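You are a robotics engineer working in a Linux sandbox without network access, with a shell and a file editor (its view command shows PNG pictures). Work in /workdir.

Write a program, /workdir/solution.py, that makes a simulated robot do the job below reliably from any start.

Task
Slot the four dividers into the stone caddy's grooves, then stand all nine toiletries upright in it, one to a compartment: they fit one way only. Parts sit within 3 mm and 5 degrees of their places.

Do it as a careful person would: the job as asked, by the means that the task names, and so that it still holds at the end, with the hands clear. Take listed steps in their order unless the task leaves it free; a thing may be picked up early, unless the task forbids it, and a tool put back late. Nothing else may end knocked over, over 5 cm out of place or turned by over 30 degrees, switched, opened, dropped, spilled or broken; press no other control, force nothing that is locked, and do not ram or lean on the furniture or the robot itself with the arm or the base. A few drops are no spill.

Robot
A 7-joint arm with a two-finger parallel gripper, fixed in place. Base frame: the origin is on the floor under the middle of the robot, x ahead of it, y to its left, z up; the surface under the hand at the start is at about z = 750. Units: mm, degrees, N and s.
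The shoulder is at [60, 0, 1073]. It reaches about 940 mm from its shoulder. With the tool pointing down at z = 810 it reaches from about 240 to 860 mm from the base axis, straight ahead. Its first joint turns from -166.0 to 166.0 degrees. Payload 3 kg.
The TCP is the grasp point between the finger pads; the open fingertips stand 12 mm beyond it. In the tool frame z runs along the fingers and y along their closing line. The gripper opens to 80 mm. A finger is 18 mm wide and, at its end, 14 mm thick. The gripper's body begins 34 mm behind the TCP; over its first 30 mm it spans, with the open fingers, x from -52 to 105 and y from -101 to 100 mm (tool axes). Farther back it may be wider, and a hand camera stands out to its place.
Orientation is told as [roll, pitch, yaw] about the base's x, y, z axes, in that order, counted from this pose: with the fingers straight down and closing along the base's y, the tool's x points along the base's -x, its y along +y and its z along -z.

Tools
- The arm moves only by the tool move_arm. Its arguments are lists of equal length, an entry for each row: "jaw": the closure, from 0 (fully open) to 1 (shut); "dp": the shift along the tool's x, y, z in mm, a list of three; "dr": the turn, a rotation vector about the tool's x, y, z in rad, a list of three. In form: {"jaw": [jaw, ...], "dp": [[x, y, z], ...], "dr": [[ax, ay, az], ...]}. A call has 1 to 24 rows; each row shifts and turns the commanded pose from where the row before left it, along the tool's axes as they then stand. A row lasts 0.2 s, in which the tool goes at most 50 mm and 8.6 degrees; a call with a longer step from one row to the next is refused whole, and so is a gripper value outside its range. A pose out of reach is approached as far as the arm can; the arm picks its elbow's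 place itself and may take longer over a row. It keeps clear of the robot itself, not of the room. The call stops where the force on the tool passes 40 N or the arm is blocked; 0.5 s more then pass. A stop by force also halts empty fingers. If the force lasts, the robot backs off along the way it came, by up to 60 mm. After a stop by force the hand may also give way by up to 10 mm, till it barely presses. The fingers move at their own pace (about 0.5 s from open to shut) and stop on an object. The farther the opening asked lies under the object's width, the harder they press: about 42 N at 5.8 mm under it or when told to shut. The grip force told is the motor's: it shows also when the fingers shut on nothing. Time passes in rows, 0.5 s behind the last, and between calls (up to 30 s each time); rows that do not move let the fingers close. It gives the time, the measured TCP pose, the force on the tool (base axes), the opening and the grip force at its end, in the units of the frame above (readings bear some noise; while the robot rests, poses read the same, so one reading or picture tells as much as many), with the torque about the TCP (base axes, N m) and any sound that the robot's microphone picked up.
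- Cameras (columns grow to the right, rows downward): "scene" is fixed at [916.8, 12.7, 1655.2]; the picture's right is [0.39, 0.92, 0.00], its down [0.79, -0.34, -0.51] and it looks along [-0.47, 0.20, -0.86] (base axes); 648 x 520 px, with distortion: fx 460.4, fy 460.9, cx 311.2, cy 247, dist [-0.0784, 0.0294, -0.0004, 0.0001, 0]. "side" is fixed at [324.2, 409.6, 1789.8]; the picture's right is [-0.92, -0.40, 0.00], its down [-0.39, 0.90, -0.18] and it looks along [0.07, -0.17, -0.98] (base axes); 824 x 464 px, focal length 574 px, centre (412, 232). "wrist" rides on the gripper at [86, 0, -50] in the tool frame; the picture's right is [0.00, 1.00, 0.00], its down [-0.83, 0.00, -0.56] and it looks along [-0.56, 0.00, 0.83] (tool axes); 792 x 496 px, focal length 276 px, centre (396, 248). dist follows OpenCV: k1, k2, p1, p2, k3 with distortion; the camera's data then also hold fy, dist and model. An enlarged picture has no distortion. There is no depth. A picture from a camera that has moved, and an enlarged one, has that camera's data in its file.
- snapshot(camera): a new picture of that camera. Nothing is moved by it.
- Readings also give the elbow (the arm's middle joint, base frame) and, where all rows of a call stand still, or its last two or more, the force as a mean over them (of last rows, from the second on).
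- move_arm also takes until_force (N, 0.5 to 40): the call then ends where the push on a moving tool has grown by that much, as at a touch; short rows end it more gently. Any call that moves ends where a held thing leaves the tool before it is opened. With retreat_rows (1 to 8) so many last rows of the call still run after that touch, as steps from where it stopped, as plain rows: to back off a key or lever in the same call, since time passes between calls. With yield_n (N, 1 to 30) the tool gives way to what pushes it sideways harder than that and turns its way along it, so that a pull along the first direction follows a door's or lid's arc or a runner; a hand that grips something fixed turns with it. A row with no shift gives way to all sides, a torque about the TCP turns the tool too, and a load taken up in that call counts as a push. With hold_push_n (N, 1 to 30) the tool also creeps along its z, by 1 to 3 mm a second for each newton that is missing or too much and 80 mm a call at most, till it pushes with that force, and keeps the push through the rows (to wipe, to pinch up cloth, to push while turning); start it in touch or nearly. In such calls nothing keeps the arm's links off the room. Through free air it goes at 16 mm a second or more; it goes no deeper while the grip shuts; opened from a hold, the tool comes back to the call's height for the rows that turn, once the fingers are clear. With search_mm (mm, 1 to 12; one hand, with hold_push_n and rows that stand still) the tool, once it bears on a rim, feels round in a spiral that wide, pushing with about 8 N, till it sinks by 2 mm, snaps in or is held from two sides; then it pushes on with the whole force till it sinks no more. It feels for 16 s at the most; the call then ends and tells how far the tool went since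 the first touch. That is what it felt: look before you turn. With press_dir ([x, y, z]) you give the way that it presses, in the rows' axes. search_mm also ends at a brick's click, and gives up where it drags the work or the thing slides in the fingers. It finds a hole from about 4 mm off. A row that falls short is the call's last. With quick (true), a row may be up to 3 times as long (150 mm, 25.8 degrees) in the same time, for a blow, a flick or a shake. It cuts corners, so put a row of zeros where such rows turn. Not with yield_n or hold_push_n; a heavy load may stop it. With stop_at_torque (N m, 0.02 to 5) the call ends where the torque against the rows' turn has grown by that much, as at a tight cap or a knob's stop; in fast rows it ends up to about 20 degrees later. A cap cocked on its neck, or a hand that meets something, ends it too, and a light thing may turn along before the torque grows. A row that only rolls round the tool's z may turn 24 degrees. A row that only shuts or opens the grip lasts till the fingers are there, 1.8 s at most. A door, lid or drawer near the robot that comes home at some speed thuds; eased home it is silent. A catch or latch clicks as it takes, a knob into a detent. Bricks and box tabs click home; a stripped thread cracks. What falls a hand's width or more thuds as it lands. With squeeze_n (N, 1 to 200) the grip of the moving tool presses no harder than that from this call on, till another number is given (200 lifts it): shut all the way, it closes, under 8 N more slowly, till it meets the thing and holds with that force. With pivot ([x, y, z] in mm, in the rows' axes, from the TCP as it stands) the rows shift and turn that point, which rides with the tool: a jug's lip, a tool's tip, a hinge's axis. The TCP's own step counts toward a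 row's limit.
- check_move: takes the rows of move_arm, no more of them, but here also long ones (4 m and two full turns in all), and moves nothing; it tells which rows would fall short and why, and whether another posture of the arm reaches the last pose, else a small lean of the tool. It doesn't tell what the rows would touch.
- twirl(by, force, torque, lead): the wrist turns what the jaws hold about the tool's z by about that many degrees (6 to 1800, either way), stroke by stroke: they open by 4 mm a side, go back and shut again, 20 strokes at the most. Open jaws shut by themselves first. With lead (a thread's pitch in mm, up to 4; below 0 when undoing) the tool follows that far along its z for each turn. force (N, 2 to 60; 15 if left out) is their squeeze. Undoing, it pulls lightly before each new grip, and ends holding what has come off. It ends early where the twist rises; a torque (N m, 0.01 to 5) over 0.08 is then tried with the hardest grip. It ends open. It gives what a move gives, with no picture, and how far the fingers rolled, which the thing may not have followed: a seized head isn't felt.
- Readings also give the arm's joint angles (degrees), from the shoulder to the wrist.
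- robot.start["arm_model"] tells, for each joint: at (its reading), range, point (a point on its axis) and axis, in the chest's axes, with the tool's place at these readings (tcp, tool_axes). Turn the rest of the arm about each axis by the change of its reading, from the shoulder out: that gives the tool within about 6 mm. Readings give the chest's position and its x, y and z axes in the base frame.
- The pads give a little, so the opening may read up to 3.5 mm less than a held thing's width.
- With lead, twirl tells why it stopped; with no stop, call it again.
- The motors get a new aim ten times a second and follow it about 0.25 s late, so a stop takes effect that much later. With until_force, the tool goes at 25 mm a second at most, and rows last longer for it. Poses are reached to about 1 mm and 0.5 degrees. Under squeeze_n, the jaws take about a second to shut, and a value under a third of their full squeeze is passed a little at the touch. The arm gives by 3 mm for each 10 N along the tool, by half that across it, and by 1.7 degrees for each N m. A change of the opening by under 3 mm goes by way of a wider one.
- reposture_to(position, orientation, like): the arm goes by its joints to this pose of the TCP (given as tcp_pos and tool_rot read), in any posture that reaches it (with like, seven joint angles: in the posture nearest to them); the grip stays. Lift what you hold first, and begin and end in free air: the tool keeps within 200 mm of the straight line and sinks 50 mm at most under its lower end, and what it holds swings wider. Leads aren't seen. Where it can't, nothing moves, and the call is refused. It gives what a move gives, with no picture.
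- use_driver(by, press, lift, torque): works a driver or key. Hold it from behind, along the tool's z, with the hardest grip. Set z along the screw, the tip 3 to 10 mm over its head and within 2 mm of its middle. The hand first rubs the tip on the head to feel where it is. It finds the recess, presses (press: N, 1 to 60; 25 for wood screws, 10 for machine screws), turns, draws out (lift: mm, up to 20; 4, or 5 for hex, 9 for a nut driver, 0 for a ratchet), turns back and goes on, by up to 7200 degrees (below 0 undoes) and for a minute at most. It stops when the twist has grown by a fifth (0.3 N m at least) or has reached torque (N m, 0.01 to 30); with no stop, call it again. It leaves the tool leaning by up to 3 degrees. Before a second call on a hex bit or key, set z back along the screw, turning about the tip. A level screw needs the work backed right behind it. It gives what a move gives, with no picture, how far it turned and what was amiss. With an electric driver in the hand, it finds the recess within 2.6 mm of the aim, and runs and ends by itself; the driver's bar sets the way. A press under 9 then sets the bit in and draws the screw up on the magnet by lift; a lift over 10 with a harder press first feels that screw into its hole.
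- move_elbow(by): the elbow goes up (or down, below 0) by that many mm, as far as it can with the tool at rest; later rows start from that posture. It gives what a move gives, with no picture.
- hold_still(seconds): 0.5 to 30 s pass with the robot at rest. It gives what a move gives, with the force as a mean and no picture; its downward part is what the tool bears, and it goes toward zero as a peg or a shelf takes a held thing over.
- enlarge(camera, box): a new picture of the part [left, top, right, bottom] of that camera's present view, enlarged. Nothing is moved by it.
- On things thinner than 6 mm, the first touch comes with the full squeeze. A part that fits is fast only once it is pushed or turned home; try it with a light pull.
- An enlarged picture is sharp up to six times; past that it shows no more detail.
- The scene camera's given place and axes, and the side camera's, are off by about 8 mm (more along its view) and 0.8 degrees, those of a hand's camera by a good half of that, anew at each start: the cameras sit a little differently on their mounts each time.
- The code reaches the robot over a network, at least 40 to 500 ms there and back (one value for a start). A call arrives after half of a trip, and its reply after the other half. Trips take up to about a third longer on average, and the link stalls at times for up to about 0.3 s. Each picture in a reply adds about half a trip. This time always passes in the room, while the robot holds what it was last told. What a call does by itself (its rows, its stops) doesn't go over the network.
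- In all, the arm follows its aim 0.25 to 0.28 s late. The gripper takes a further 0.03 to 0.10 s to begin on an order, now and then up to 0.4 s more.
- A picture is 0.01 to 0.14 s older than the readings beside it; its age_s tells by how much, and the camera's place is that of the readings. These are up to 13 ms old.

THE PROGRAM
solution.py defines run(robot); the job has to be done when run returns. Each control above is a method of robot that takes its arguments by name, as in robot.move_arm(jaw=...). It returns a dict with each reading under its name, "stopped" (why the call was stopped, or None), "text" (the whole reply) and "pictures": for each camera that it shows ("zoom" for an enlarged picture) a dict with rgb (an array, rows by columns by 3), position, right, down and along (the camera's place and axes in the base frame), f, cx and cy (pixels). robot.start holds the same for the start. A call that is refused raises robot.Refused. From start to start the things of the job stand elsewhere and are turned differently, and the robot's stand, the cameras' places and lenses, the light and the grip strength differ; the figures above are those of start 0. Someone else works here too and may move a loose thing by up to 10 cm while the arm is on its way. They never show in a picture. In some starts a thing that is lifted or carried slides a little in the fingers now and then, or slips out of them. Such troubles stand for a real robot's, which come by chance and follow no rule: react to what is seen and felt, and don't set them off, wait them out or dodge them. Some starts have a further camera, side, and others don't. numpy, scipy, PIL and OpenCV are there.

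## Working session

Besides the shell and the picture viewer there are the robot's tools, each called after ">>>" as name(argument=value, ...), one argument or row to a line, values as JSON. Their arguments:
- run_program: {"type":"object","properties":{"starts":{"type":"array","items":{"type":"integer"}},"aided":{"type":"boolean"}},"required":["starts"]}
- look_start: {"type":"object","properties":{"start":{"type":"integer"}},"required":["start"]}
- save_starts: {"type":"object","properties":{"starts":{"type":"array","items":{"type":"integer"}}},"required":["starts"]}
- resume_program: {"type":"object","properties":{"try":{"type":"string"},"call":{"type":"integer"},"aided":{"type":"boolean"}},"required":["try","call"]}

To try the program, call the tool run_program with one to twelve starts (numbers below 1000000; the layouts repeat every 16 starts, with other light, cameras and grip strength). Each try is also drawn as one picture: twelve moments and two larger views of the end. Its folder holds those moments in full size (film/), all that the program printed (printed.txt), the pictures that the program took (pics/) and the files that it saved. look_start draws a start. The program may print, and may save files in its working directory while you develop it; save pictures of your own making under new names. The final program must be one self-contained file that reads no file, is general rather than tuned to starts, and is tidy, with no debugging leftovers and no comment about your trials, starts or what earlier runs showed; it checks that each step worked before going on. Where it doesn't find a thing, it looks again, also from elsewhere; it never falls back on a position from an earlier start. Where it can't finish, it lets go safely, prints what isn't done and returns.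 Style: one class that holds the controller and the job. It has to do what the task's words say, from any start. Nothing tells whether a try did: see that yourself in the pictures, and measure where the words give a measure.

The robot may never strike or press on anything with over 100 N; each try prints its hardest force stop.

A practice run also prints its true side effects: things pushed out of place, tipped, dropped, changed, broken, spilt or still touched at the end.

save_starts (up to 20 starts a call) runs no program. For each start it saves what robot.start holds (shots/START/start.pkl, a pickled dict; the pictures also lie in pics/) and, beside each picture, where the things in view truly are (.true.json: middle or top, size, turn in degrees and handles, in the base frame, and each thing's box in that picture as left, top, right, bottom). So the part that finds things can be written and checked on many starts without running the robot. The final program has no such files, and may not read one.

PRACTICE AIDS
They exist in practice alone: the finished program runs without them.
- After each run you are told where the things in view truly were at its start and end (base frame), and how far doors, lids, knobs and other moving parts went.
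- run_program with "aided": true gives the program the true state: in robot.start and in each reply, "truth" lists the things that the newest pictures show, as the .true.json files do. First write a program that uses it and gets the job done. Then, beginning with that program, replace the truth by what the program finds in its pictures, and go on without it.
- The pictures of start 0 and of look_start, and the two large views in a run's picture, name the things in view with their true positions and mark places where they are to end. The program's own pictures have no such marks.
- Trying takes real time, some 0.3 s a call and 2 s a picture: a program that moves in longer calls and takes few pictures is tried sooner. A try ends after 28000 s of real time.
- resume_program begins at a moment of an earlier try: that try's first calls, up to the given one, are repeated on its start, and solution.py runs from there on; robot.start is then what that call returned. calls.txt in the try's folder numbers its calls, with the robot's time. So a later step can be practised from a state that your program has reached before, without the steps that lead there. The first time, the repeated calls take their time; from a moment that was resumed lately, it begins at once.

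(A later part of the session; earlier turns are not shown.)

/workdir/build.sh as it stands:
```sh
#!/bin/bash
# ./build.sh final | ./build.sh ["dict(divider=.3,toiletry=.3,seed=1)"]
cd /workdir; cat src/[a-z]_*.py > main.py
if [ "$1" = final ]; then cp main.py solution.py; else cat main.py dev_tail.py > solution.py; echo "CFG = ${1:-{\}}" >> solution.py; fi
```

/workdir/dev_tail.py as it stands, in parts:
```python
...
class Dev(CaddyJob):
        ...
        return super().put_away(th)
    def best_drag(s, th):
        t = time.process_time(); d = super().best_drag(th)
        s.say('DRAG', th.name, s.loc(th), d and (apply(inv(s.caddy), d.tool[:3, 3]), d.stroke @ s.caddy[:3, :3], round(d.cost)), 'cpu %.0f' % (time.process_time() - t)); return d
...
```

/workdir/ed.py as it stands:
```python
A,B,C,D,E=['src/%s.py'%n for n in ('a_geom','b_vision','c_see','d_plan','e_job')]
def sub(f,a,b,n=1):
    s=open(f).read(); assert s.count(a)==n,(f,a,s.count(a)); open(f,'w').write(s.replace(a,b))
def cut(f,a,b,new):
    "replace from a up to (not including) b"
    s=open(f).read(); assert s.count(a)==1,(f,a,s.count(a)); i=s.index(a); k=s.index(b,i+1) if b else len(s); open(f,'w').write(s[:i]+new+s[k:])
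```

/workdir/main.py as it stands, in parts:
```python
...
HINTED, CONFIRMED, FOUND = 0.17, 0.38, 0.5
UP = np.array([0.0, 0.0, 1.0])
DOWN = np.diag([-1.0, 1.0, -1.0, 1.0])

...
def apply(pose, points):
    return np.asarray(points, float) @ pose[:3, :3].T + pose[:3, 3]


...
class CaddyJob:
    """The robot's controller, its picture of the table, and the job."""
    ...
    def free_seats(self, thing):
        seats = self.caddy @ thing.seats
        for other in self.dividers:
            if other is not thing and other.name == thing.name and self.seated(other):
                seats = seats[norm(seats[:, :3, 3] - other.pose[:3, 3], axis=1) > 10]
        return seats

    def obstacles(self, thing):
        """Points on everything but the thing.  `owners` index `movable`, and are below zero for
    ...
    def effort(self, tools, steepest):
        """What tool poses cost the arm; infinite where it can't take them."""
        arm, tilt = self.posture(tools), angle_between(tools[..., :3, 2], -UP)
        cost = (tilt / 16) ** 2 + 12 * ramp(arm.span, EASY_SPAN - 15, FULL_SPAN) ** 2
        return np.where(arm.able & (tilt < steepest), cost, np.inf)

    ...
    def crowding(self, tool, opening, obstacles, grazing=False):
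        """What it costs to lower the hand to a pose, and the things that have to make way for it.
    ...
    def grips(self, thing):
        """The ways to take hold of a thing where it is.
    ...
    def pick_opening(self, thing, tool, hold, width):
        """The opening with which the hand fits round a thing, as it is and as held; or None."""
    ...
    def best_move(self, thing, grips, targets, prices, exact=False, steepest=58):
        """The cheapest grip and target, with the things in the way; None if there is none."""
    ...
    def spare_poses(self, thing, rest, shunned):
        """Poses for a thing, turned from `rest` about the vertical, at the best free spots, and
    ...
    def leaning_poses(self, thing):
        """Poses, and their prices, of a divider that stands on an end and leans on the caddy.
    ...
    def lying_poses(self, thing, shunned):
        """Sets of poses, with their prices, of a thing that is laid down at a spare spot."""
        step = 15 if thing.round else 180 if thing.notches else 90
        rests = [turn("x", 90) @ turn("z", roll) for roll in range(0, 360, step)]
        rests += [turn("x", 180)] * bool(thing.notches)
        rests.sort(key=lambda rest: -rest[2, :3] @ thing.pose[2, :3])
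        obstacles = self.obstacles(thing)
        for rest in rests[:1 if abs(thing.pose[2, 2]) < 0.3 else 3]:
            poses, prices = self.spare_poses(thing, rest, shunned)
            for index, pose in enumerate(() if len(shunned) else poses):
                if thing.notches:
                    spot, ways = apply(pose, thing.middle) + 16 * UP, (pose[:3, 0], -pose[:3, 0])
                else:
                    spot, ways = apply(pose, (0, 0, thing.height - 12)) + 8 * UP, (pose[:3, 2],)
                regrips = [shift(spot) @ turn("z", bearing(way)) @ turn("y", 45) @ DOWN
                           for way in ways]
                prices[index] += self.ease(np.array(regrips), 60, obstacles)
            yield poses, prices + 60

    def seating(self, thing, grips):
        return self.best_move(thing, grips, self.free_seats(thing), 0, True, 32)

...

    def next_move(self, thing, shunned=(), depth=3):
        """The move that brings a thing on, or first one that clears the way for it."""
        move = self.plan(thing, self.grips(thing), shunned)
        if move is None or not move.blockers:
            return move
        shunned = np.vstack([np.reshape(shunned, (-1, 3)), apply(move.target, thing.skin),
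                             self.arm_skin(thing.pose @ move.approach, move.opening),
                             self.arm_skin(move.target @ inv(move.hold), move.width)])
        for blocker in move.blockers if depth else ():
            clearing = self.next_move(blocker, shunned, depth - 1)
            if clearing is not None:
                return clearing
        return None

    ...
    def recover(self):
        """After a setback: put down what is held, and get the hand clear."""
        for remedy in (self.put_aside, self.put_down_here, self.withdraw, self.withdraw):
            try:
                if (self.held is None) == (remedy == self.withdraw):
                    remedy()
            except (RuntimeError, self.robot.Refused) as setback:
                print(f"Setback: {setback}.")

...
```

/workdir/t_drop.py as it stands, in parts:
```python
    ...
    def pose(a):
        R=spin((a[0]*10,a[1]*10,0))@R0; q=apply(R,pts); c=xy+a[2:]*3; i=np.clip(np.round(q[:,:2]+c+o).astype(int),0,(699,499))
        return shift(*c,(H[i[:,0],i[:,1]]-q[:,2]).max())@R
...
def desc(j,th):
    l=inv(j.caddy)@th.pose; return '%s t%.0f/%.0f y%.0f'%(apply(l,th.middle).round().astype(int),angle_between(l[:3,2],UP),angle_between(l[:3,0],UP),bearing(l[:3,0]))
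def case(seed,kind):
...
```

```bash
cd /workdir && cat > /tmp/a.py <<'E'
import sys; sys.path.insert(0,'/workdir')
from t_drop import *
old=CaddyJob.leads_on; dep=[0]
def lo(s,th,pose):
    r=old(s,th,pose); was=th.pose; th.pose=pose; print('      try',desc(s,th),r); th.pose=was; return r
CaddyJob.leads_on=lo
for seed in (47,12):
    j,th=case(seed,'d'); print(seed,'shoulder',apply(inv(j.caddy),j.shoulder))
    for k in range(2 if seed==12 else 1):
        m=j.next_move(th); m.thing.pose=m.target; print(' ->',m.thing.name,desc(j,m.thing),m.cost)
    if seed==47:
        g=j.grips(th); ob=j.obstacles(th); P,c=j.spare_poses(th,np.eye(4),()); print(len(P),np.isfinite(g.costs).sum())
        for r in np.flatnonzero(np.isfinite(g.costs)):
            places=P@inv(g.holds[r]); e=j.effort(places,58)
            if np.isfinite(e).any():
                op=j.pick_opening(th,g.tools[r],g.holds[r],g.widths[r]); print(inv(g.holds[r])[:3,3],round(g.costs[r]),op,op and j.crowding(g.tools[r],op,ob)[0],np.isfinite(e).sum(),min(j.crowding(p,11,ob)[0] for p in places[np.isfinite(e)]))
E
OMP_NUM_THREADS=1 python /tmp/a.py | cut -c1-200 | head -90
```

```text
47 shoulder [-217.2 -702.8  314. ]
      try [400 -95  -7] t90/90 y-90 True
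      try [-50 -78  77] t90/4 y90 True
 -> long divider [-50 -78  77] t90/4 y90 27.241753129486902
180 1204
[-0.  0. 26.] 6 None None 22 0.0
[-0. -0. 26.] 8 None None 21 206.0
[-0. -0. 26.] 11 16.0 inf 27 106.0
[ 3.2  0.  29.8] 12 16.0 inf 25 106.0
[-0.  0. 26.] 6 None None 14 inf
[-0. -0. 26.] 8 16.0 0.0 17 inf
[-0. -0. 26.] 11 16.0 0.0 25 inf
[ 3.2  0.  29.8] 12 16.0 0.0 22 inf
[-0.  0.  4.] 6 None None 16 inf
[-0. -0.  4.] 8 None None 21 inf
[-0. -0.  4.] 11 None None 27 inf
[3.2 0.  7.8] 12 None None 24 inf
[-0.  0.  4.] 6 None None 11 inf
[-0. -0.  4.] 8 None None 16 inf
[-0. -0.  4.] 11 None None 24 inf
[3.2 0.  7.8] 12 None None 20 inf
[-0.  0. 30.] 10 None None 21 0.0
[-0. -0. 30.] 12 16.0 inf 21 106.0
[-0. -0. 30.] 15 16.0 inf 27 106.0
[ 3.2  0.  33.8] 16 16.0 inf 25 106.0
[-0.  0. 30.] 10 16.0 0.0 14 inf
[-0. -0. 30.] 12 16.0 0.0 17 inf
[-0. -0. 30.] 15 16.0 0.0 25 inf
[ 3.2  0.  33.8] 16 16.0 0.0 22 inf
[-0.  0. -0.] 10 None None 16 inf
[-0. -0.  0.] 12 None None 21 inf
[-0.  0. -0.] 15 None None 25 inf
[ 3.2 -0.   3.8] 16 None None 24 inf
[-0.  0. -0.] 10 None None 11 inf
[-0. -0.  0.] 12 None None 16 inf
[ 0. -0. -0.] 15 None None 22 inf
[ 3.2 -0.   3.8] 16 None None 20 inf
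[-7.  0. 26.] 6 None None 20 206.0
[-7. -0. 26.] 8 None None 21 106.0
[-7. -0. 26.] 12 16.0 inf 27 106.0
[-3.8 -0.  29.8] 13 16.0 inf 26 106.0
[-7.  0. 26.] 6 None None 12 inf
[-7. -0. 26.] 8 16.0 0.0 16 inf
[-7. -0. 26.] 12 16.0 0.0 25 inf
[-3.8 -0.  29.8] 13 16.0 0.0 21 inf
[-7.  0.  4.] 6 None None 18 inf
[-7. -0.  4.] 8 None None 20 inf
[-7. -0.  4.] 12 None None 26 inf
[-3.8  0.   7.8] 13 None None 26 inf
[-7.  0.  4.] 6 None None 13 inf
[-7. -0.  4.] 8 None None 15 inf
[-7. -0.  4.] 12 None None 23 inf
[-3.8  0.   7.8] 13 None None 21 inf
[-7.  0. 30.] 10 None None 20 206.0
[-7. -0. 30.] 12 None None 21 106.0
[-7. -0. 30.] 16 16.0 inf 27 106.0
[-3.8  0.  33.8] 17 16.0 inf 26 106.0
[-7.  0. 30.] 10 None None 12 inf
[-7. -0. 30.] 12 16.0 0.0 16 inf
[-7. -0. 30.] 16 16.0 0.0 25 inf
[-3.8  0.  33.8] 17 16.0 0.0 21 inf
[-7.  0.  0.] 10 None None 19 inf
[-7.  0. -0.] 12 None None 19 inf
[-7. -0. -0.] 16 None None 25 inf
[-3.8  0.   3.8] 17 None None 23 inf
[-7.  0.  0.] 10 None None 14 inf
[-7.  0. -0.] 12 None None 14 inf
[-7. -0. -0.] 16 None None 22 inf
[-3.8  0.   3.8] 17 None None 19 inf
[ 7.  0. 26.] 6 None None 18 0.0
[ 7. -0. 26.] 8 None None 22 0.0
[ 7. -0. 26.] 12 16.0 inf 28 106.0
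[10.2  0.  29.8] 13 16.0 inf 25 0.0
[ 7.  0. 26.] 6 None None 11 inf
[ 7. -0. 26.] 8 16.0 0.0 19 inf
[ 7. -0. 26.] 12 16.0 0.0 25 inf
[10.2  0.  29.8] 13 16.0 0.0 22 inf
[7. 0. 4.] 6 None None 18 inf
[ 7. -0.  4.] 8 None None 21 inf
[ 7. -0.  4.] 12 None None 26 inf
[10.2 -0.   7.8] 13 None None 23 inf
[7. 0. 4.] 6 None None 12 inf
[ 7. -0.  4.] 8 None None 17 inf
[ 7. -0.  4.] 12 None None 22 inf
[10.2 -0.   7.8] 13 None None 19 inf
[ 7.  0. 30.] 10 None None 21 0.0
[ 7. -0. 30.] 12 16.0 inf 22 0.0
[ 7.  0. 30.] 16 16.0 inf 27 106.0
[10.2  0.  33.8] 17 16.0 inf 25 0.0
[ 7.  0. 30.] 10 None None 13 inf
```

```bash
cd /workdir && cat > /tmp/e7.py <<'E'
import sys; sys.path.insert(0,'/workdir')
from ed import *
sub(D,"            yield poses, prices + 60\n","            yield poses, prices\n")
cut(D,"    def seating(self","    def next_move",'''    def onward(self, thing, pose, stage):
        """What the rest of the way costs a thing that is put down in a pose of some stage."""
        before = thing.pose, thing.way_known, self.held
        thing.pose, thing.way_known, self.held = pose, True, None
        move = self.plan(thing, self.grips(thing), lowest=stage + 1)
        thing.pose, thing.way_known, self.held = before
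        return np.inf if move is None else move.cost

    def staging(self, thing, grips, poses, prices, stage):
        """The cheapest move to one of the poses that leads on; else a dear one that doesn't."""
        def bar(pose, radius):
            errors = inv(pose) @ poses
            prices[(norm(errors[:, :3, 3], axis=1) < radius)
                   & (np.trace(errors, axis1=1, axis2=2) > 3.9)] = np.inf

        if len(poses) and thing is not self.held:
            bar(thing.pose, 30)
        moves = []
        while len(moves) < 5 and all(move.cost > DEAD_END for move in moves):
            move = self.best_move(thing, grips, poses, prices)
            if move is None:
                break
            move.cost += 25 + min(self.onward(thing, move.target, stage), DEAD_END)
            moves.append(move)
            bar(move.target, 130)
        return moves

    def plan(self, thing, grips, shunned=(), lowest=LYING):
        """The first move of a thing's cheapest way into the caddy, or None.

        The way may lead through the stages from `lowest` up: lying, on end, standing at a spare
        spot.  If there are points to shun, it has to begin with a move to a spot clear of them.
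        """
        def stages():
            yield STANDING, self.spare_poses(thing, np.eye(4), shunned)
            if thing.pose[2, 2] < 0.95 and lowest <= ON_END and thing.notches and not len(shunned):
                yield ON_END, self.leaning_poses(thing)
            if thing.pose[2, 2] < 0.95 and lowest <= LYING:
                yield from ((LYING, option) for option in self.lying_poses(thing, shunned))

        moves = []
        if thing.way_known and not len(shunned):
            moves += filter(None, [self.best_move(thing, grips, self.free_seats(thing), 0, True, 32)])
        if lowest <= STANDING and all(move.cost > 400 for move in moves):
            for stage, option in stages():
                moves += self.staging(thing, grips, *option, stage)
                if any(move.cost < 250 - 75 * stage for move in moves):
                    break
        return min(moves, key=lambda move: move.cost, default=None)

''')
sub(A,"UP = np.array([0.0, 0.0, 1.0])\n","# The stages on a fallen thing's way to its seat, and the cost of a way that doesn't get there.\nLYING, ON_END, STANDING = range(3)\nDEAD_END = 2000.0\nUP = np.array([0.0, 0.0, 1.0])\n")
E
python /tmp/e7.py; ./build.sh; export OMP_NUM_THREADS=1; (timeout 570 python t_drop.py d "[12,23,33,47]" > /tmp/p1.txt 2>&1 & timeout 570 python t_drop.py d "[2,5,7,15,18,39,77,79,94,60]" > /tmp/p2.txt 2>&1; wait; cat /tmp/p1.txt /tmp/p2.txt | cut -c1-200)
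```

```text
12 OK  short [-16   9  42] t90/90 y-71 soap:up talc:up end up talc:up seat 48s
23 OK  long  [-19 -95  13] t143/90 y5 shor:up down end up seat 38s
33 OK  short [ 10 -31  42] t90/90 y-85 lay cott:up lay lay end up talc:up seat 39s
47 OK  long  [-25 -61  42] t90/90 y-17 end talc:up end up seat 55s
bad 0 of 4
2 OK  short [ -51 -104   10] t123/90 y-13 talc:up lay scen:up talc:up end up lip :up scen:up seat 32s
15 OK  short [ 22 -11  42] t90/90 y95 cold:up lay end up seat 10s
18 OK  short [ 38 -22  42] t90/90 y-60 lay scen:up talc:up end up seat 16s
39 OK  short [  0 -47  42] t90/90 y49 lay end end up seat 19s
77 OK  long  [  4 -91  15] t180/90 y8 DRAG down end talc:up soap:up end up seat 48s
79 OK  long  [ -86 -158   14] t90/90 y16 cold:up soap:up shor:up lay end up seat 75s
94 OK  long  [ -5 -33  28] t90/102 y-0 lay talc:up hair:up end up seat 18s
bad 0 of 10
```

```bash
cd /workdir && cat > /tmp/e8.py <<'E'
import sys; sys.path.insert(0,'/workdir')
from ed import *
sub(E,"except (RuntimeError, self.robot.Refused) as setback:","except Exception as setback:",2)
sub('dev_tail.py',"    def best_drag(s, th):",'''    def recover(s):
        if not isinstance(sys.exc_info()[1], RuntimeError): traceback.print_exc(file=sys.stdout)
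        super().recover()
    def best_drag(s, th):''')
E
python /tmp/e8.py; ./build.sh "dict(divider=.5,seed=1,late=1,limit=1800,only=1)"
```

```text
(no output)
```

>>> run_program(
  starts=[32,33,34,43,44,45,46,47],
  aided=true,
)

```text
start 32: the program ran to its end; ended at 1298 s after 711 calls; force stops 0; side effects: none; picture: runs/016_start32/film.png
truly, at the start (base frame, mm): long divider middle [383.0, 227.0, 774.0], turned -45.0 degrees; short divider middle [524.0, 86.0, 774.0], turned 135.0 degrees; long divider middle [554.0, 115.0, 774.0], turned 135.0 degrees; short divider middle [412.0, 257.0, 774.0], turned -45.0 degrees; cold cream jar middle [797.0, 97.0, 784.0], turned -45.0 degrees; lip balm middle [268.0, 333.0, 791.0], turned -24.0 degrees; soap carton middle [337.0, 346.0, 794.0], turned 79.0 degrees; cotton bud box middle [661.0, 132.0, 799.0], turned 130.0 degrees; nail polish middle [722.0, 40.0, 799.0], turned 134.0 degrees; scent bottle middle [382.0, 438.0, 804.0], turned 110.0 degrees; rose water bottle middle [772.0, 173.0, 810.0], turned -22.0 degrees; talc tin middle [495.0, 410.0, 816.0], turned -40.0 degrees; hair oil bottle middle [297.0, 516.0, 810.0], turned 166.0 degrees; black work board middle [534.0, 237.0, 760.0], turned -45.0 degrees; stone caddy middle [569.0, 272.0, 779.0], turned -45.0 degrees
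truly, at the end (base frame, mm): long divider middle [544.0, 248.0, 784.0], turned -45.0 degrees; short divider middle [551.0, 290.0, 784.0], turned 45.0 degrees; long divider middle [576.0, 279.0, 784.0], turned -45.0 degrees; short divider middle [597.0, 245.0, 784.0], turned 45.0 degrees; cold cream jar middle [797.0, 97.0, 784.0], turned -45.0 degrees; lip balm middle [268.0, 333.0, 791.0], turned -24.0 degrees; soap carton middle [337.0, 346.0, 794.0], turned 79.0 degrees; cotton bud box middle [650.0, -15.0, 799.0], turned 45.0 degrees; nail polish middle [722.0, 40.0, 799.0], turned 134.0 degrees; scent bottle middle [382.0, 438.0, 804.0], turned 110.0 degrees; rose water bottle middle [772.0, 173.0, 810.0], turned -22.0 degrees; talc tin middle [495.0, 410.0, 816.0], turned -40.0 degrees; hair oil bottle middle [297.0, 516.0, 810.0], turned 166.0 degrees; stone caddy middle [569.0, 272.0, 779.0], turned -45.0 degrees; black work board middle [534.0, 237.0, 760.0], turned -45.0 degrees; kettle lid middle [773.0, 558.0, 925.0], turned 32.0 degrees
   INJECTED SLIP at row 6 w 0.1
Setback: the long divider slipped out of the fingers.
   INJECTED SLIP at row 8 w 0.0
Setback: the long divider slipped out of the fingers.
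   INJECTED SLIP at row 10 w 0.0
Setback: the short divider slipped out of the fingers.
   INJECTED SLIP at row 7 w 0.1
Setback: the short divider slipped out of the fingers.
Traceback (most recent call last):
SystemExit: dividers done
calls 711 pics 161 sim 1298.2 real 1037 cpu 84

start 33: the program ran to its end; ended at 1149 s after 644 calls; force stops 0; side effects: none; picture: runs/016_start33/film.png
truly, at the start (base frame, mm): long divider middle [453.0, 227.0, 774.0], turned -45.0 degrees; short divider middle [595.0, 86.0, 774.0], turned 135.0 degrees; long divider middle [624.0, 116.0, 774.0], turned 135.0 degrees; short divider middle [483.0, 257.0, 774.0], turned -45.0 degrees; cold cream jar middle [807.0, -83.0, 775.0], turned -14.0 degrees; lip balm middle [331.0, 350.0, 791.0], turned 133.0 degrees; soap carton middle [403.0, 536.0, 785.0], turned 116.0 degrees; cotton bud box middle [768.0, 96.0, 799.0], turned 169.0 degrees; nail polish middle [673.0, 125.0, 799.0], turned -3.0 degrees; scent bottle middle [510.0, 364.0, 804.0], turned -14.0 degrees; rose water bottle middle [818.0, 325.0, 762.0], turned -26.0 degrees; talc tin middle [725.0, 176.0, 816.0], turned -39.0 degrees; hair oil bottle middle [447.0, 393.0, 819.0], turned 164.0 degrees; black work board middle [604.0, 237.0, 760.0], turned -45.0 degrees; stone caddy middle [640.0, 272.0, 779.0], turned -45.0 degrees
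truly, at the end (base frame, mm): long divider middle [646.0, 279.0, 784.0], turned -45.0 degrees; short divider middle [668.0, 245.0, 784.0], turned 45.0 degrees; long divider middle [615.0, 248.0, 784.0], turned -45.0 degrees; short divider middle [622.0, 290.0, 784.0], turned 45.0 degrees; cold cream jar middle [807.0, -83.0, 775.0], turned -14.0 degrees; lip balm middle [279.0, 450.0, 782.0], turned 152.0 degrees; soap carton middle [403.0, 536.0, 785.0], turned 116.0 degrees; cotton bud box middle [768.0, 96.0, 799.0], turned 169.0 degrees; nail polish middle [724.0, -3.0, 799.0], turned -13.0 degrees; scent bottle middle [510.0, 364.0, 804.0], turned -14.0 degrees; rose water bottle middle [818.0, 325.0, 762.0], turned -26.0 degrees; talc tin middle [350.0, 358.0, 816.0], turned 45.0 degrees; hair oil bottle middle [447.0, 393.0, 819.0], turned 164.0 degrees; stone caddy middle [640.0, 272.0, 779.0], turned -45.0 degrees; black work board middle [604.0, 237.0, 760.0], turned -45.0 degrees; kettle lid middle [844.0, 558.0, 925.0], turned 32.0 degrees
truly, parts that move: cutlery drawer slides from 0 (shut) to 310 (open) mm: 0 at the start, 0 to 0 on the way, 0 at the end
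   INJECTED SLIP at row 0 w 0.1
Setback: the long divider slipped out of the fingers.
   INJECTED SLIP at row 19 w 0.1
Setback: the long divider slipped out of the fingers.
   INJECTED SLIP at row 7 w 0.0
Setback: the short divider slipped out of the fingers.
Traceback (most recent call last):
SystemExit: dividers done
calls 644 pics 142 sim 1149.0 real 891 cpu 91

start 34: the program ran to its end; ended at 1069 s after 582 calls; force stops 0; side effects: none; picture: runs/016_start34/film.png
truly, at the start (base frame, mm): long divider middle [210.0, 531.0, 774.0], turned 0.0 degrees; short divider middle [410.0, 531.0, 774.0], turned 180.0 degrees; long divider middle [410.0, 573.0, 774.0], turned -180.0 degrees; short divider middle [210.0, 573.0, 774.0], turned 0.0 degrees; cold cream jar middle [563.0, 528.0, 784.0], turned 64.0 degrees; lip balm middle [101.0, 582.0, 791.0], turned -79.0 degrees; soap carton middle [444.0, 650.0, 794.0], turned -148.0 degrees; cotton bud box middle [552.0, 715.0, 799.0], turned -158.0 degrees; nail polish middle [532.0, 612.0, 799.0], turned -126.0 degrees; scent bottle middle [75.0, 680.0, 804.0], turned 131.0 degrees; rose water bottle middle [202.0, 823.0, 801.0], turned -16.0 degrees; talc tin middle [151.0, 700.0, 816.0], turned 132.0 degrees; hair oil bottle middle [86.0, 509.0, 819.0], turned -153.0 degrees; black work board middle [310.0, 645.0, 760.0], turned 0.0 degrees; stone caddy middle [310.0, 695.0, 779.0], turned 0.0 degrees
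truly, at the end (base frame, mm): long divider middle [310.0, 704.0, 784.0], turned 0.0 degrees; short divider middle [349.0, 695.0, 784.0], turned 90.0 degrees; long divider middle [310.0, 660.0, 784.0], turned 0.0 degrees; short divider middle [285.0, 695.0, 784.0], turned 90.0 degrees; cold cream jar middle [563.0, 528.0, 784.0], turned 63.0 degrees; lip balm middle [-40.0, 570.0, 782.0], turned -53.0 degrees; soap carton middle [-30.0, 745.0, 785.0], turned -150.0 degrees; cotton bud box middle [552.0, 715.0, 799.0], turned -158.0 degrees; nail polish middle [532.0, 612.0, 799.0], turned -126.0 degrees; scent bottle middle [75.0, 680.0, 804.0], turned 131.0 degrees; rose water bottle middle [202.0, 823.0, 801.0], turned -16.0 degrees; talc tin middle [86.0, 759.0, 816.0], turned -180.0 degrees; hair oil bottle middle [-81.0, 620.0, 810.0], turned -129.0 degrees; stone caddy middle [310.0, 695.0, 779.0], turned 0.0 degrees; black work board middle [310.0, 645.0, 760.0], turned 0.0 degrees; kettle lid middle [253.0, 1041.0, 925.0], turned 77.0 degrees
truly, parts that move: right wardrobe door turns from 0 (shut) to 86 (open) degrees: 0 at the start, 0 to 0 on the way, 0 at the end
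   INJECTED SLIP at row 5 w 0.0
Setback: the long divider slipped out of the fingers.
   INJECTED SLIP at row 4 w 0.0
Setback: the short divider slipped out of the fingers.
Traceback (most recent call last):
SystemExit: dividers done
calls 582 pics 117 sim 1068.5 real 836 cpu 70

start 43: the program ran to its end; ended at 537 s after 302 calls; force stops 0; side effects: none; picture: runs/016_start43/film.png
truly, at the start (base frame, mm): long divider middle [453.0, 227.0, 774.0], turned -45.0 degrees; short divider middle [595.0, 86.0, 774.0], turned 135.0 degrees; long divider middle [624.0, 115.0, 774.0], turned 135.0 degrees; short divider middle [483.0, 257.0, 774.0], turned -45.0 degrees; cold cream jar middle [720.0, 160.0, 784.0], turned 102.0 degrees; lip balm middle [374.0, 309.0, 791.0], turned -152.0 degrees; soap carton middle [507.0, 316.0, 794.0], turned 108.0 degrees; cotton bud box middle [824.0, 116.0, 799.0], turned -173.0 degrees; nail polish middle [807.0, -36.0, 790.0], turned 69.0 degrees; scent bottle middle [515.0, 398.0, 804.0], turned -140.0 degrees; rose water bottle middle [688.0, 426.0, 801.0], turned 0.0 degrees; talc tin middle [307.0, 433.0, 807.0], turned 35.0 degrees; hair oil bottle middle [332.0, 510.0, 768.0], turned -134.0 degrees; black work board middle [605.0, 237.0, 760.0], turned -45.0 degrees
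truly, at the end (base frame, mm): long divider middle [615.0, 247.0, 784.0], turned -45.0 degrees; short divider middle [668.0, 244.0, 784.0], turned 45.0 degrees; long divider middle [646.0, 278.0, 784.0], turned -45.0 degrees; short divider middle [622.0, 290.0, 784.0], turned 45.0 degrees; cold cream jar middle [720.0, 160.0, 784.0], turned 102.0 degrees; lip balm middle [374.0, 309.0, 791.0], turned -152.0 degrees; soap carton middle [409.0, 402.0, 794.0], turned 135.0 degrees; cotton bud box middle [824.0, 116.0, 799.0], turned -173.0 degrees; nail polish middle [807.0, -36.0, 790.0], turned 69.0 degrees; scent bottle middle [515.0, 398.0, 804.0], turned -140.0 degrees; rose water bottle middle [688.0, 426.0, 801.0], turned 0.0 degrees; talc tin middle [307.0, 433.0, 807.0], turned 35.0 degrees; hair oil bottle middle [332.0, 510.0, 768.0], turned -134.0 degrees; stone caddy middle [640.0, 272.0, 779.0], turned -45.0 degrees; black work board middle [604.0, 237.0, 760.0], turned -45.0 degrees; kettle lid middle [844.0, 558.0, 925.0], turned 32.0 degrees
   INJECTED SLIP at row 2 w 0.2
Setback: the long divider slipped out of the fingers.
Traceback (most recent call last):
SystemExit: dividers done
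calls 302 pics 54 sim 536.4 real 451 cpu 24

start 44: the program ran to its end; ended at 1614 s after 830 calls; force stops 0; side effects: none; picture: runs/016_start44/film.png
truly, at the start (base frame, mm): long divider middle [489.0, 192.0, 774.0], turned -45.0 degrees; short divider middle [630.0, 50.0, 774.0], turned 135.0 degrees; long divider middle [660.0, 80.0, 774.0], turned 135.0 degrees; short divider middle [518.0, 222.0, 774.0], turned -45.0 degrees; cold cream jar middle [747.0, -72.0, 784.0], turned 161.0 degrees; lip balm middle [399.0, 475.0, 782.0], turned -71.0 degrees; soap carton middle [504.0, 299.0, 794.0], turned -94.0 degrees; cotton bud box middle [897.0, 9.0, 794.0], turned -134.0 degrees; nail polish middle [866.0, -76.0, 790.0], turned -154.0 degrees; scent bottle middle [443.0, 515.0, 795.0], turned -35.0 degrees; rose water bottle middle [828.0, 308.0, 801.0], turned -179.0 degrees; talc tin middle [570.0, 368.0, 816.0], turned 109.0 degrees; hair oil bottle middle [373.0, 299.0, 819.0], turned -11.0 degrees; black work board middle [640.0, 202.0, 760.0], turned -45.0 degrees; stone caddy middle [675.0, 237.0, 779.0], turned -45.0 degrees
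truly, at the end (base frame, mm): long divider middle [650.0, 212.0, 784.0], turned -45.0 degrees; short divider middle [703.0, 210.0, 784.0], turned 45.0 degrees; long divider middle [682.0, 243.0, 784.0], turned -45.0 degrees; short divider middle [657.0, 254.0, 784.0], turned 45.0 degrees; cold cream jar middle [318.0, 410.0, 775.0], turned -154.0 degrees; lip balm middle [399.0, 475.0, 782.0], turned -71.0 degrees; soap carton middle [451.0, 397.0, 794.0], turned -45.0 degrees; cotton bud box middle [904.0, 91.0, 799.0], turned -45.0 degrees; nail polish middle [866.0, -76.0, 790.0], turned -154.0 degrees; scent bottle middle [443.0, 515.0, 795.0], turned -35.0 degrees; rose water bottle middle [828.0, 308.0, 801.0], turned -179.0 degrees; talc tin middle [562.0, 442.0, 816.0], turned 135.0 degrees; hair oil bottle middle [373.0, 299.0, 819.0], turned -11.0 degrees; stone caddy middle [675.0, 237.0, 779.0], turned -45.0 degrees; black work board middle [640.0, 202.0, 760.0], turned -45.0 degrees; kettle lid middle [879.0, 523.0, 925.0], turned 32.0 degrees
truly, parts that move: cutlery drawer slides from 0 (shut) to 310 (open) mm: 0 at the start, 0 to 0 on the way, 0 at the end
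ut of the fingers.
   INJECTED SLIP at row 6 w 0.0
Setback: the short divider slipped out of the fingers.
Setback: the fingers didn't close on the short divider.
Setback: the fingers didn't close on the short divider.
Setback: the fingers didn't close on the short divider.
Setback: the short divider has shifted too far in the fingers.
Setback: the short divider slipped out of the fingers.
Traceback (most recent call last):
SystemExit: dividers done
calls 830 pics 206 sim 1613.2 real 1198 cpu 130

start 45: the program ran to its end; ended at 1355 s after 699 calls; force stops 0; side effects: none; picture: runs/016_start45/film.png
truly, at the start (base frame, mm): long divider middle [489.0, 333.0, 774.0], turned -45.0 degrees; short divider middle [630.0, 192.0, 774.0], turned 135.0 degrees; long divider middle [660.0, 221.0, 774.0], turned 135.0 degrees; short divider middle [518.0, 363.0, 774.0], turned -45.0 degrees; cold cream jar middle [935.0, 116.0, 775.0], turned -128.0 degrees; lip balm middle [435.0, 441.0, 791.0], turned -111.0 degrees; soap carton middle [462.0, 527.0, 794.0], turned 153.0 degrees; cotton bud box middle [790.0, 152.0, 799.0], turned 56.0 degrees; nail polish middle [740.0, 251.0, 799.0], turned 62.0 degrees; scent bottle middle [301.0, 527.0, 795.0], turned -65.0 degrees; rose water bottle middle [904.0, 223.0, 810.0], turned 31.0 degrees; talc tin middle [536.0, 413.0, 816.0], turned 32.0 degrees; hair oil bottle middle [379.0, 610.0, 810.0], turned -130.0 degrees; black work board middle [640.0, 343.0, 760.0], turned -45.0 degrees; stone caddy middle [675.0, 378.0, 779.0], turned -45.0 degrees
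truly, at the end (base frame, mm): long divider middle [681.0, 384.0, 784.0], turned -45.0 degrees; short divider middle [657.0, 396.0, 784.0], turned 45.0 degrees; long divider middle [650.0, 353.0, 784.0], turned -45.0 degrees; short divider middle [703.0, 351.0, 784.0], turned 45.0 degrees; cold cream jar middle [935.0, 116.0, 775.0], turned -128.0 degrees; lip balm middle [435.0, 440.0, 791.0], turned -111.0 degrees; soap carton middle [462.0, 527.0, 794.0], turned 153.0 degrees; cotton bud box middle [790.0, 152.0, 799.0], turned 56.0 degrees; nail polish middle [740.0, 251.0, 799.0], turned 62.0 degrees; scent bottle middle [301.0, 527.0, 795.0], turned -65.0 degrees; rose water bottle middle [904.0, 223.0, 810.0], turned 31.0 degrees; talc tin middle [382.0, 531.0, 807.0], turned 45.0 degrees; hair oil bottle middle [379.0, 610.0, 810.0], turned -130.0 degrees; stone caddy middle [675.0, 378.0, 779.0], turned -45.0 degrees; black work board middle [640.0, 343.0, 760.0], turned -45.0 degrees; kettle lid middle [880.0, 664.0, 925.0], turned 32.0 degrees
   INJECTED SLIP at row 10 w 0.0
Setback: the short divider slipped out of the fingers.
Setback: the fingers didn't close on the short divider.
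Setback: the short divider slipped out of the fingers.
Setback: the short divider has shifted too far in the fingers.
Traceback (most recent call last):
SystemExit: dividers done
calls 699 pics 207 sim 1355.0 real 1063 cpu 137

start 46: the program ran to its end; ended at 1802 s after 861 calls; force stops 0; side effects: cd long1 on the floor; picture: runs/016_start46/film.png
truly, at the start (base frame, mm): long divider middle [524.0, 227.0, 774.0], turned -45.0 degrees; short divider middle [665.0, 86.0, 774.0], turned 135.0 degrees; long divider middle [695.0, 116.0, 774.0], turned 135.0 degrees; short divider middle [554.0, 257.0, 774.0], turned -45.0 degrees; cold cream jar middle [754.0, -19.0, 784.0], turned -63.0 degrees; lip balm middle [436.0, 500.0, 782.0], turned 76.0 degrees; soap carton middle [480.0, 553.0, 785.0], turned 46.0 degrees; cotton bud box middle [868.0, 166.0, 799.0], turned -178.0 degrees; nail polish middle [962.0, -12.0, 790.0], turned -115.0 degrees; scent bottle middle [336.0, 404.0, 795.0], turned -125.0 degrees; rose water bottle middle [772.0, 402.0, 801.0], turned 111.0 degrees; talc tin middle [636.0, 410.0, 816.0], turned -40.0 degrees; hair oil bottle middle [571.0, 352.0, 819.0], turned 62.0 degrees
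truly, at the end (base frame, mm): long divider middle [436.0, -66.0, 2.0], turned -154.0 degrees; short divider middle [711.0, 285.0, 784.0], turned -45.0 degrees; long divider middle [686.0, 248.0, 784.0], turned -45.0 degrees; short divider middle [554.0, 257.0, 774.0], turned -45.0 degrees; cold cream jar middle [755.0, -19.0, 784.0], turned -63.0 degrees; lip balm middle [436.0, 500.0, 782.0], turned 76.0 degrees; soap carton middle [480.0, 553.0, 785.0], turned 46.0 degrees; cotton bud box middle [502.0, 432.0, 799.0], turned 135.0 degrees; nail polish middle [962.0, -12.0, 790.0], turned -115.0 degrees; scent bottle middle [336.0, 404.0, 795.0], turned -125.0 degrees; rose water bottle middle [772.0, 402.0, 801.0], turned 111.0 degrees; talc tin middle [636.0, 410.0, 816.0], turned -40.0 degrees; hair oil bottle middle [571.0, 352.0, 819.0], turned 62.0 degrees; stone caddy middle [711.0, 273.0, 779.0], turned -45.0 degrees; black work board middle [675.0, 237.0, 760.0], turned -45.0 degrees
truly, parts that move: cutlery drawer slides from 0 (shut) to 310 (open) mm: 0 at the start, 0 to 0 on the way, 0 at the end
oesn't go into its place.
Setback: the short divider isn't clear to take where it was seen.
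Setback: the short divider isn't clear to take where it was seen.
Setback: the short divider isn't clear to take where it was seen.
Setback: the fingers didn't close on the short divider.
Setback: the arm didn't get there (stopped in row 17: the arm was blocked; the commanded pose is now the measu
Traceback (most recent call last):
SystemExit: dev time limit
calls 861 pics 233 sim 1802.2 real 1288 cpu 177

start 47: the program ran to its end; ended at 461 s after 200 calls; force stops 0; side effects: none; picture: runs/016_start47/film.png
truly, at the start (base frame, mm): long divider middle [524.0, 298.0, 774.0], turned -45.0 degrees; short divider middle [665.0, 157.0, 774.0], turned 135.0 degrees; long divider middle [695.0, 186.0, 774.0], turned 135.0 degrees; short divider middle [554.0, 328.0, 774.0], turned -45.0 degrees; cold cream jar middle [777.0, 87.0, 784.0], turned 53.0 degrees; lip balm middle [422.0, 498.0, 782.0], turned 11.0 degrees; soap carton middle [573.0, 417.0, 794.0], turned 35.0 degrees; cotton bud box middle [890.0, 185.0, 799.0], turned 164.0 degrees; nail polish middle [841.0, 135.0, 799.0], turned -62.0 degrees; scent bottle middle [457.0, 591.0, 795.0], turned 36.0 degrees; rose water bottle middle [645.0, 496.0, 810.0], turned 27.0 degrees; talc tin middle [453.0, 411.0, 816.0], turned 166.0 degrees; hair oil bottle middle [485.0, 638.0, 769.0], turned 34.0 degrees; black work board middle [675.0, 308.0, 760.0], turned -45.0 degrees
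truly, at the end (base frame, mm): long divider middle [655.0, 290.0, 836.0], turned 45.0 degrees; short divider middle [665.0, 157.0, 774.0], turned 135.0 degrees; long divider middle [695.0, 186.0, 774.0], turned 135.0 degrees; short divider middle [554.0, 328.0, 774.0], turned -45.0 degrees; cold cream jar middle [777.0, 87.0, 784.0], turned 53.0 degrees; lip balm middle [422.0, 498.0, 782.0], turned 11.0 degrees; soap carton middle [573.0, 417.0, 794.0], turned 35.0 degrees; cotton bud box middle [890.0, 185.0, 799.0], turned 164.0 degrees; nail polish middle [841.0, 135.0, 799.0], turned -62.0 degrees; scent bottle middle [457.0, 591.0, 795.0], turned 36.0 degrees; rose water bottle middle [645.0, 496.0, 810.0], turned 27.0 degrees; talc tin middle [453.0, 411.0, 816.0], turned 166.0 degrees; hair oil bottle middle [485.0, 638.0, 769.0], turned 34.0 degrees; stone caddy middle [711.0, 343.0, 779.0], turned -45.0 degrees; black work board middle [675.0, 308.0, 760.0], turned -45.0 degrees; mug middle [1107.0, 117.0, 797.0], turned -80.0 degrees
truly, parts that move: cutlery drawer slides from 0 (shut) to 310 (open) mm: 0 at the start, 0 to 0 on the way, 0 at the end; sundries drawer slides from 0 (shut) to 310 (open) mm: 0 at the start, 0 to 0 on the way, 0 at the end; right wardrobe door turns from 0 (shut) to 86 (open) degrees: 0 at the start, 0 to 0 on the way, 0 at the end
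   INJECTED SLIP at row 0 w 0.2
Setback: the long divider slipped out of the fingers.
Not in the caddy: long divider, long divider, short divider, short divider, cold cream jar, lip balm, soap car
calls 200 pics 74 sim 461.1 real 414 cpu 109
```

```bash
cd /workdir && f(){ grep -v -E "caddy support|^      [a-z]|  refit|calib|^cfg" runs/$1/out.txt | cut -c1-${2:-200}; }; declare -f f > f.sh; f 016_start47 230 | tail -22; echo; f 016_start46 170 | head -60
```

```text
#91 p30 t198   lower True steps 7 off [ 0.3  0.1 -0.7] F [ 0.3 -0.   2.4] maxlat 0.3 maxT 0.05  
#95 p31 t204 MOVE long divider to [-15.  -78.1  77.3] up 0.0 cost 233.0 tilt 53/33 w 30/42 tcp [35.  11.9 15. ] cpu 19
#109 p34 t250   grip 0.88 d [-0.   0.   1.7] [-0.  -0.4  0. ] w 28.8 F [-1.   0.3  4.1]  -90.2 ERR [ 0.3 -0.3 -0.8] ttilt 90
#115 p37 t263   hold True 0.53 0.51 0.58 0.70  89.7 ERR [-1.3 -1.6 -0.9] ttilt 91
#124 p37 t282   lower True steps 7 off [ 0.4 -0.1 -0.1] F [-0.7  0.1  4.5] maxlat 0.7 maxT 0.06  
#136 p42 t304   closely long divider True guess [  0.  -78.1  77.3] tilt 90.0 yaw 90.0 ERR [ 0.2 -2.4 -0.5] ttilt 90 -> [ -1.7 -78.   77.4] tilt 90.0 yaw -141.4 ERR [-1.  -1.1 -0.4] ttilt 90 True
#136 p42 t304 MOVE long divider to [150. -20.   0.] up 1.0 cost 183.1 tilt 50/40 w 4/16 tcp [59.2  0.  33.8] cpu 16
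#144 p46 t338   seek long divider None cpu 1
#158 p53 t369   closely long divider False guess [-445.1   84.4   27.8] tilt 163.8 yaw -91.3 ERR [-199.6  427.3  -50. ] ttilt 90 -> None True
#158 p53 t369   seek long divider None cpu 4
#164 p56 t382   seek long divider None cpu 2
#164 p56 t382 survey long=0.58 shor=0.62 shor=0.61 cold=0.91 lip =0.74 soap=0.91 cott=0.90 nail=0.83 scen=0.60 rose=0.83 talc=0.86 hair=0.79 long=0.57 shor=0.62 shor=0.62 cold=0.91 lip =0.76 soap=0.92 cott=0.92 nail=0.88 scen=0.60
#170 p59 t397   seek long divider None cpu 1
#176 p62 t408   seek long divider None cpu 2
#182 p65 t421   seek long divider None cpu 3
#182 p65 t421 survey long=0.63 shor=0.57 shor=0.63 cold=0.94 lip =0.76 soap=0.91 cott=0.91 nail=0.88 scen=0.63 rose=0.80 talc=0.84 hair=0.80 long=0.57 shor=0.62 shor=0.63 cold=0.92 lip =0.76 soap=0.92 cott=0.92 nail=0.91 scen=0.64
#188 p68 t437   seek long divider None cpu 1
#194 p71 t448   seek long divider None cpu 2
#200 p74 t461   seek long divider None cpu 3
#200 p74 t461 survey long=0.58 shor=0.56 shor=0.62 cold=0.92 lip =0.77 soap=0.91 cott=0.90 nail=0.88 scen=0.62 rose=0.81 talc=0.84 hair=0.81 long=0.57 shor=0.62 shor=0.62 cold=0.91 lip =0.76 soap=0.92 cott=0.92 nail=0.88 scen=0.64
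Not in the caddy: long divider, long divider, short divider, short divider, cold cream jar, lip balm, soap carton, cotton bud box, nail polish, scent bottle, rose water bottle, talc tin, hair oil bottle
calls 200 pics 74 sim 461.1 real 414 cpu 109

#28 p14 t64 survey F:hair=0.88 F:talc=0.84 F:rose=0.77 F:scen=0.73 F:nail=0.88 F:cott=0.93 F:soap=0.94 F:lip =0.90 F:cold=0.90
#28 p14 t64 MOVE long divider to [  0. -35.  10.] up 1.0 cost 3.3 tilt 1/0 w 4/16 tcp [ 0. -0. 26.] cpu 0
#41 p17 t87   grip 0.74 d [ 1.5 -0.3  0.5] [-0.   0.2 -0. ] w 3.8 F [-0.1  0.   0. ]  179.9 ERR [-0.  -1.  -0.9] ttilt 0
   INJECTED SLIP at row 20 w 0.0
Setback: the long divider slipped out of the fingers.
#62 p24 t134   closely long divider True guess [ 22.1 -28.2  39.9] tilt 104.1 yaw 151.5 ERR [-2.7 -0.1  9.1] ttilt 86 -> [ 24.3 -26.   30.4] tilt 87.5 yaw -26.6 ERR [ 0.3
#62 p24 t134   seek long divider [ 24.3 -26.   30.4] tilt 87.5 yaw -26.6 ERR [ 0.3 -0.1 -0.4] ttilt 86 cpu 3
#62 p24 t134 survey long=0.69 shor=0.61 shor=0.54 cold=0.88 lip =0.91 soap=0.92 cott=0.95 nail=0.90 scen=0.73 rose=0.75 talc=0.84 hair=0.87
#62 p24 t134 MOVE cotton bud box to [-260.  -95.    0.] up 1.0 cost 32.8 tilt 10/10 w 51/63 tcp [ 7.  0. 68.] cpu 5
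#75 p27 t162   grip 0.96 d [ 0.6 -0.3 -0.5] [-0.  0. -0.] w 50.6 F [0.  0.2 0.1]  -133.0 ERR [ 0.4 -0.6 -0.6] ttilt 0
#79 p28 t172   hold True 0.96 0.96  -179.6 ERR [-0.3 -0.  -0.9] ttilt 0
#88 p28 t192   lower True steps 7 off [ 0.1 -0.2 -0. ] F [-0.4 -0.6  3.1] maxlat 0.7 maxT 0.08  
#92 p29 t197 MOVE long divider to [ 65.  -78.1  77.3] up -0.0 cost 110.7 tilt 45/28 w 30/42 tcp [ 75.5 -11.5  15. ] cpu 2
#106 p32 t222   grip 0.61 d [0.9 0.2 0.2] [-0.1  0.1  0. ] w 29.4 F [-0.1 -0.1 -0.1]  -26.6 ERR [-0.7 -0.3 -1.7] ttilt 88
   #107 STOP stopped in row 15: the held thing left the tool F [0.7, -0.4, 0.3] w 0.0
Setback: the long divider slipped out of the fingers.
#125 p39 t264   closely long divider True guess [100.6 -51.7  37.5] tilt 75.4 yaw -19.7 ERR [ 0.1 -1.2  1.7] ttilt 98 -> [ 99.7 -51.2  35.3] tilt 98.8 yaw -20.5 ERR [-0.2
#125 p39 t264   seek long divider [ 99.7 -51.2  35.3] tilt 98.8 yaw -20.5 ERR [-0.2 -0.2 -0.6] ttilt 98 cpu 3
#125 p39 t264 survey long=0.68 shor=0.71 shor=0.55 cold=0.87 lip =0.90 soap=0.93 cott=0.97 nail=0.86 scen=0.67 rose=0.74 talc=0.85 hair=0.86
#125 p39 t264 MOVE long divider to [ 35.  -78.1  77.3] up 0.0 cost 97.6 tilt 39/23 w 30/42 tcp [-56. -11.  15.] cpu 1
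#138 p42 t287   grip 0.85 d [0.9 0.  0.1] [-0.1 -0.1  0. ] w 29.1 F [-0.1 -0.4 -0. ]  -20.7 ERR [ 0.1 -0.6 -0.6] ttilt 98
#141 p43 t296   hold True 0.94 0.90  -91.9 ERR [-0.  -0.4 -1. ] ttilt 90
#151 p43 t315   lower True steps 8 off [0.1 0.6 0.5] F [-0.6  1.   6. ] maxlat 1.2 maxT 0.12  
#163 p48 t338   closely long divider True guess [ 50.  -78.1  77.3] tilt 90.0 yaw -90.0 ERR [-3.3 -3.1 -0.5] ttilt 90 -> [ 50.  -73.2  76.9] tilt 90.1 yaw -89.5 ERR [ 0.2
#163 p48 t338 MOVE long divider to [215. -60.   0.] up 1.0 cost 56.6 tilt 46/45 w 4/16 tcp [-14.   0.  26.] cpu 2
#176 p51 t363   grip 0.91 d [-2.  -0.1  2.2] [-0.   0.1  0. ] w 3.6 F [ 0.  -0.2  0.3]  -90.0 ERR [-0.5  0.5 -1.1] ttilt 89
#179 p52 t372   hold True 0.85 0.84  -30.2 ERR [ 0.5 -1.1 -0.7] ttilt 1
#188 p52 t391   lower True steps 7 off [0.4 0.2 0.8] F [-1.1 -2.7  4.6] maxlat 3.0 maxT 0.27  
#192 p53 t398 MOVE long divider to [  0. -35.  10.] up 1.0 cost 2.7 tilt 0/0 w 4/16 tcp [ 0.  0. 26.] cpu 0
#206 p56 t425   grip 0.92 d [ 0.5 -0.3  0.3] [-0.   0.1 -0. ] w 3.4 F [ 0.1  0.  -0. ]  -29.8 ERR [ 0.   0.2 -0.9] ttilt 0
#211 p59 t432   hold True 0.82 0.81 0.77 0.84  -0.2 ERR [ 0.3 -0.8 -0.9] ttilt 0
#234 p59 t470   lower True steps 21 off [ 0.1 -0.1 -0.2] F [ 0.8 -0.6  3.2] maxlat 1.0 maxT 0.07  
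#238 p60 t476 MOVE long divider to [ 0.  9. 10.] up 1.0 cost 6.3 tilt 10/10 w 4/16 tcp [ 7. -0. 26.] cpu 0
#252 p63 t502   grip 0.76 d [ 0.5 -0.3  0.1] [-0.  -0.2 -0. ] w 3.3 F [-0.3  0.   0.2]  0.2 ERR [-0.3 -0.  -0.8] ttilt 1
   INJECTED SLIP at row 11 w 0.0
Setback: the long divider slipped out of the fingers.
#273 p70 t548   closely long divider True guess [-1.4 10.6 35.9] tilt 35.4 yaw -3.6 ERR [ 0.1 -7.   7.1] ttilt 90 -> [-6.  15.8 28. ] tilt 92.0 yaw -1.9 ERR [ 0.5 -0.1 -0
#273 p70 t548   seek long divider [-6.  15.8 28. ] tilt 92.0 yaw -1.9 ERR [ 0.5 -0.1 -0.8] ttilt 90 cpu 3
#273 p70 t548 survey shor=0.65 shor=0.58 cold=0.91 lip =0.89 soap=0.93 cott=0.98 nail=0.88 scen=0.71 rose=0.74 talc=0.84 hair=0.87
#273 p70 t548 MOVE long divider to [217.5 -37.    2. ] up 0.0 cost 166.8 tilt 2/12 w 30/42 tcp [ 35.  -11.1  15. ] cpu 4
#286 p73 t578   grip 0.63 d [-0.8 -0.1  0.5] [ 0.  -0.2 -0. ] w 29.1 F [-0.   0.2 -0.1]  -1.7 ERR [ 0.6 -0.3 -1.3] ttilt 89
#289 p74 t587   hold True 0.66 0.34  150.2 ERR [-1.1  0.4 -1.1] ttilt 87
#298 p74 t606   lower True steps 7 off [-0.7 -1.3 -0.2] F [-2.3 -0.1  5.8] maxlat 2.3 maxT 0.08  
#302 p75 t613 MOVE long divider to [-15.  -78.1  77.3] up 0.0 cost 118.9 tilt 50/44 w 30/42 tcp [  3.8 -12.1  15. ] cpu 1
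#315 p78 t636   grip 0.93 d [-0.6 -0.2  1.5] [ 0.   0.3 -0. ] w 28.7 F [-0.2  0.6  4.7]  150.6 ERR [-0.6 -0.5 -0.8] ttilt 90
#321 p81 t648   hold True 0.60 0.54 0.74 0.76  87.8 ERR [ 0.1 -0.1 -0.5] ttilt 90
#331 p81 t668   lower True steps 8 off [ 0.3 -0.1  0.2] F [ 0.  -0.4  6.7] maxlat 1.5 maxT 0.13  
#345 p86 t700   closely long divider False guess [  0.  -78.1  77.3] tilt 90.0 yaw 90.0 ERR [-30.7 -30.7  51.5] ttilt 0 -> None True
#359 p93 t732   closely long divider True guess [   3.  -172.2    9.8] tilt 152.1 yaw 88.4 ERR [-1.1 -5.3  7. ] ttilt 90 -> [   0.1 -167.3    2. ] tilt 90.0 yaw -90.1 ERR
#359 p93 t732   seek long divider [   0.1 -167.3    2. ] tilt 90.0 yaw -90.1 ERR [ 0.3  0.2 -0.9] ttilt 90 cpu 3
#359 p93 t732 survey shor=0.61 shor=0.59 cold=0.92 lip =0.89 soap=0.93 cott=0.98 nail=0.89 scen=0.69 rose=0.74 talc=0.85 hair=0.86
#359 p93 t732 MOVE long divider to [  75. -155.    2.] up 0.0 cost 174.0 tilt 0/0 w 30/42 tcp [ 0.  -9.5 15. ] cpu 3
   #364 STOP stopped in row 10: touch F [0.4, 0.3, 1.9] w 42.1
Setback: the long divider isn't clear to take where it was seen.
#374 p97 t767 survey long=0.70 shor=0.63 shor=0.61 cold=0.93 lip =0.89 soap=0.94 cott=0.98 nail=0.88 scen=0.68 rose=0.71 talc=0.83 hair=0.86
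#374 p97 t767 MOVE long divider to [  75. -155.    2.] up 0.0 cost 174.1 tilt 0/0 w 30/42 tcp [ 0.  -9.5 15. ] cpu 3
   #379 STOP stopped in row 10: touch F [-0.3, 0.6, 0.6] w 41.7
Setback: the long divider isn't clear to take where it was seen.
#389 p101 t801 survey long=0.70 shor=0.63 shor=0.59 cold=0.93 lip =0.89 soap=0.94 cott=0.97 nail=0.89 scen=0.66 rose=0.73 talc=0.84 hair=0.87
#389 p101 t801 MOVE long divider to [  75. -155.    2.] up 0.0 cost 174.1 tilt 0/0 w 30/42 tcp [ 0.  -9.5 15. ] cpu 2
```

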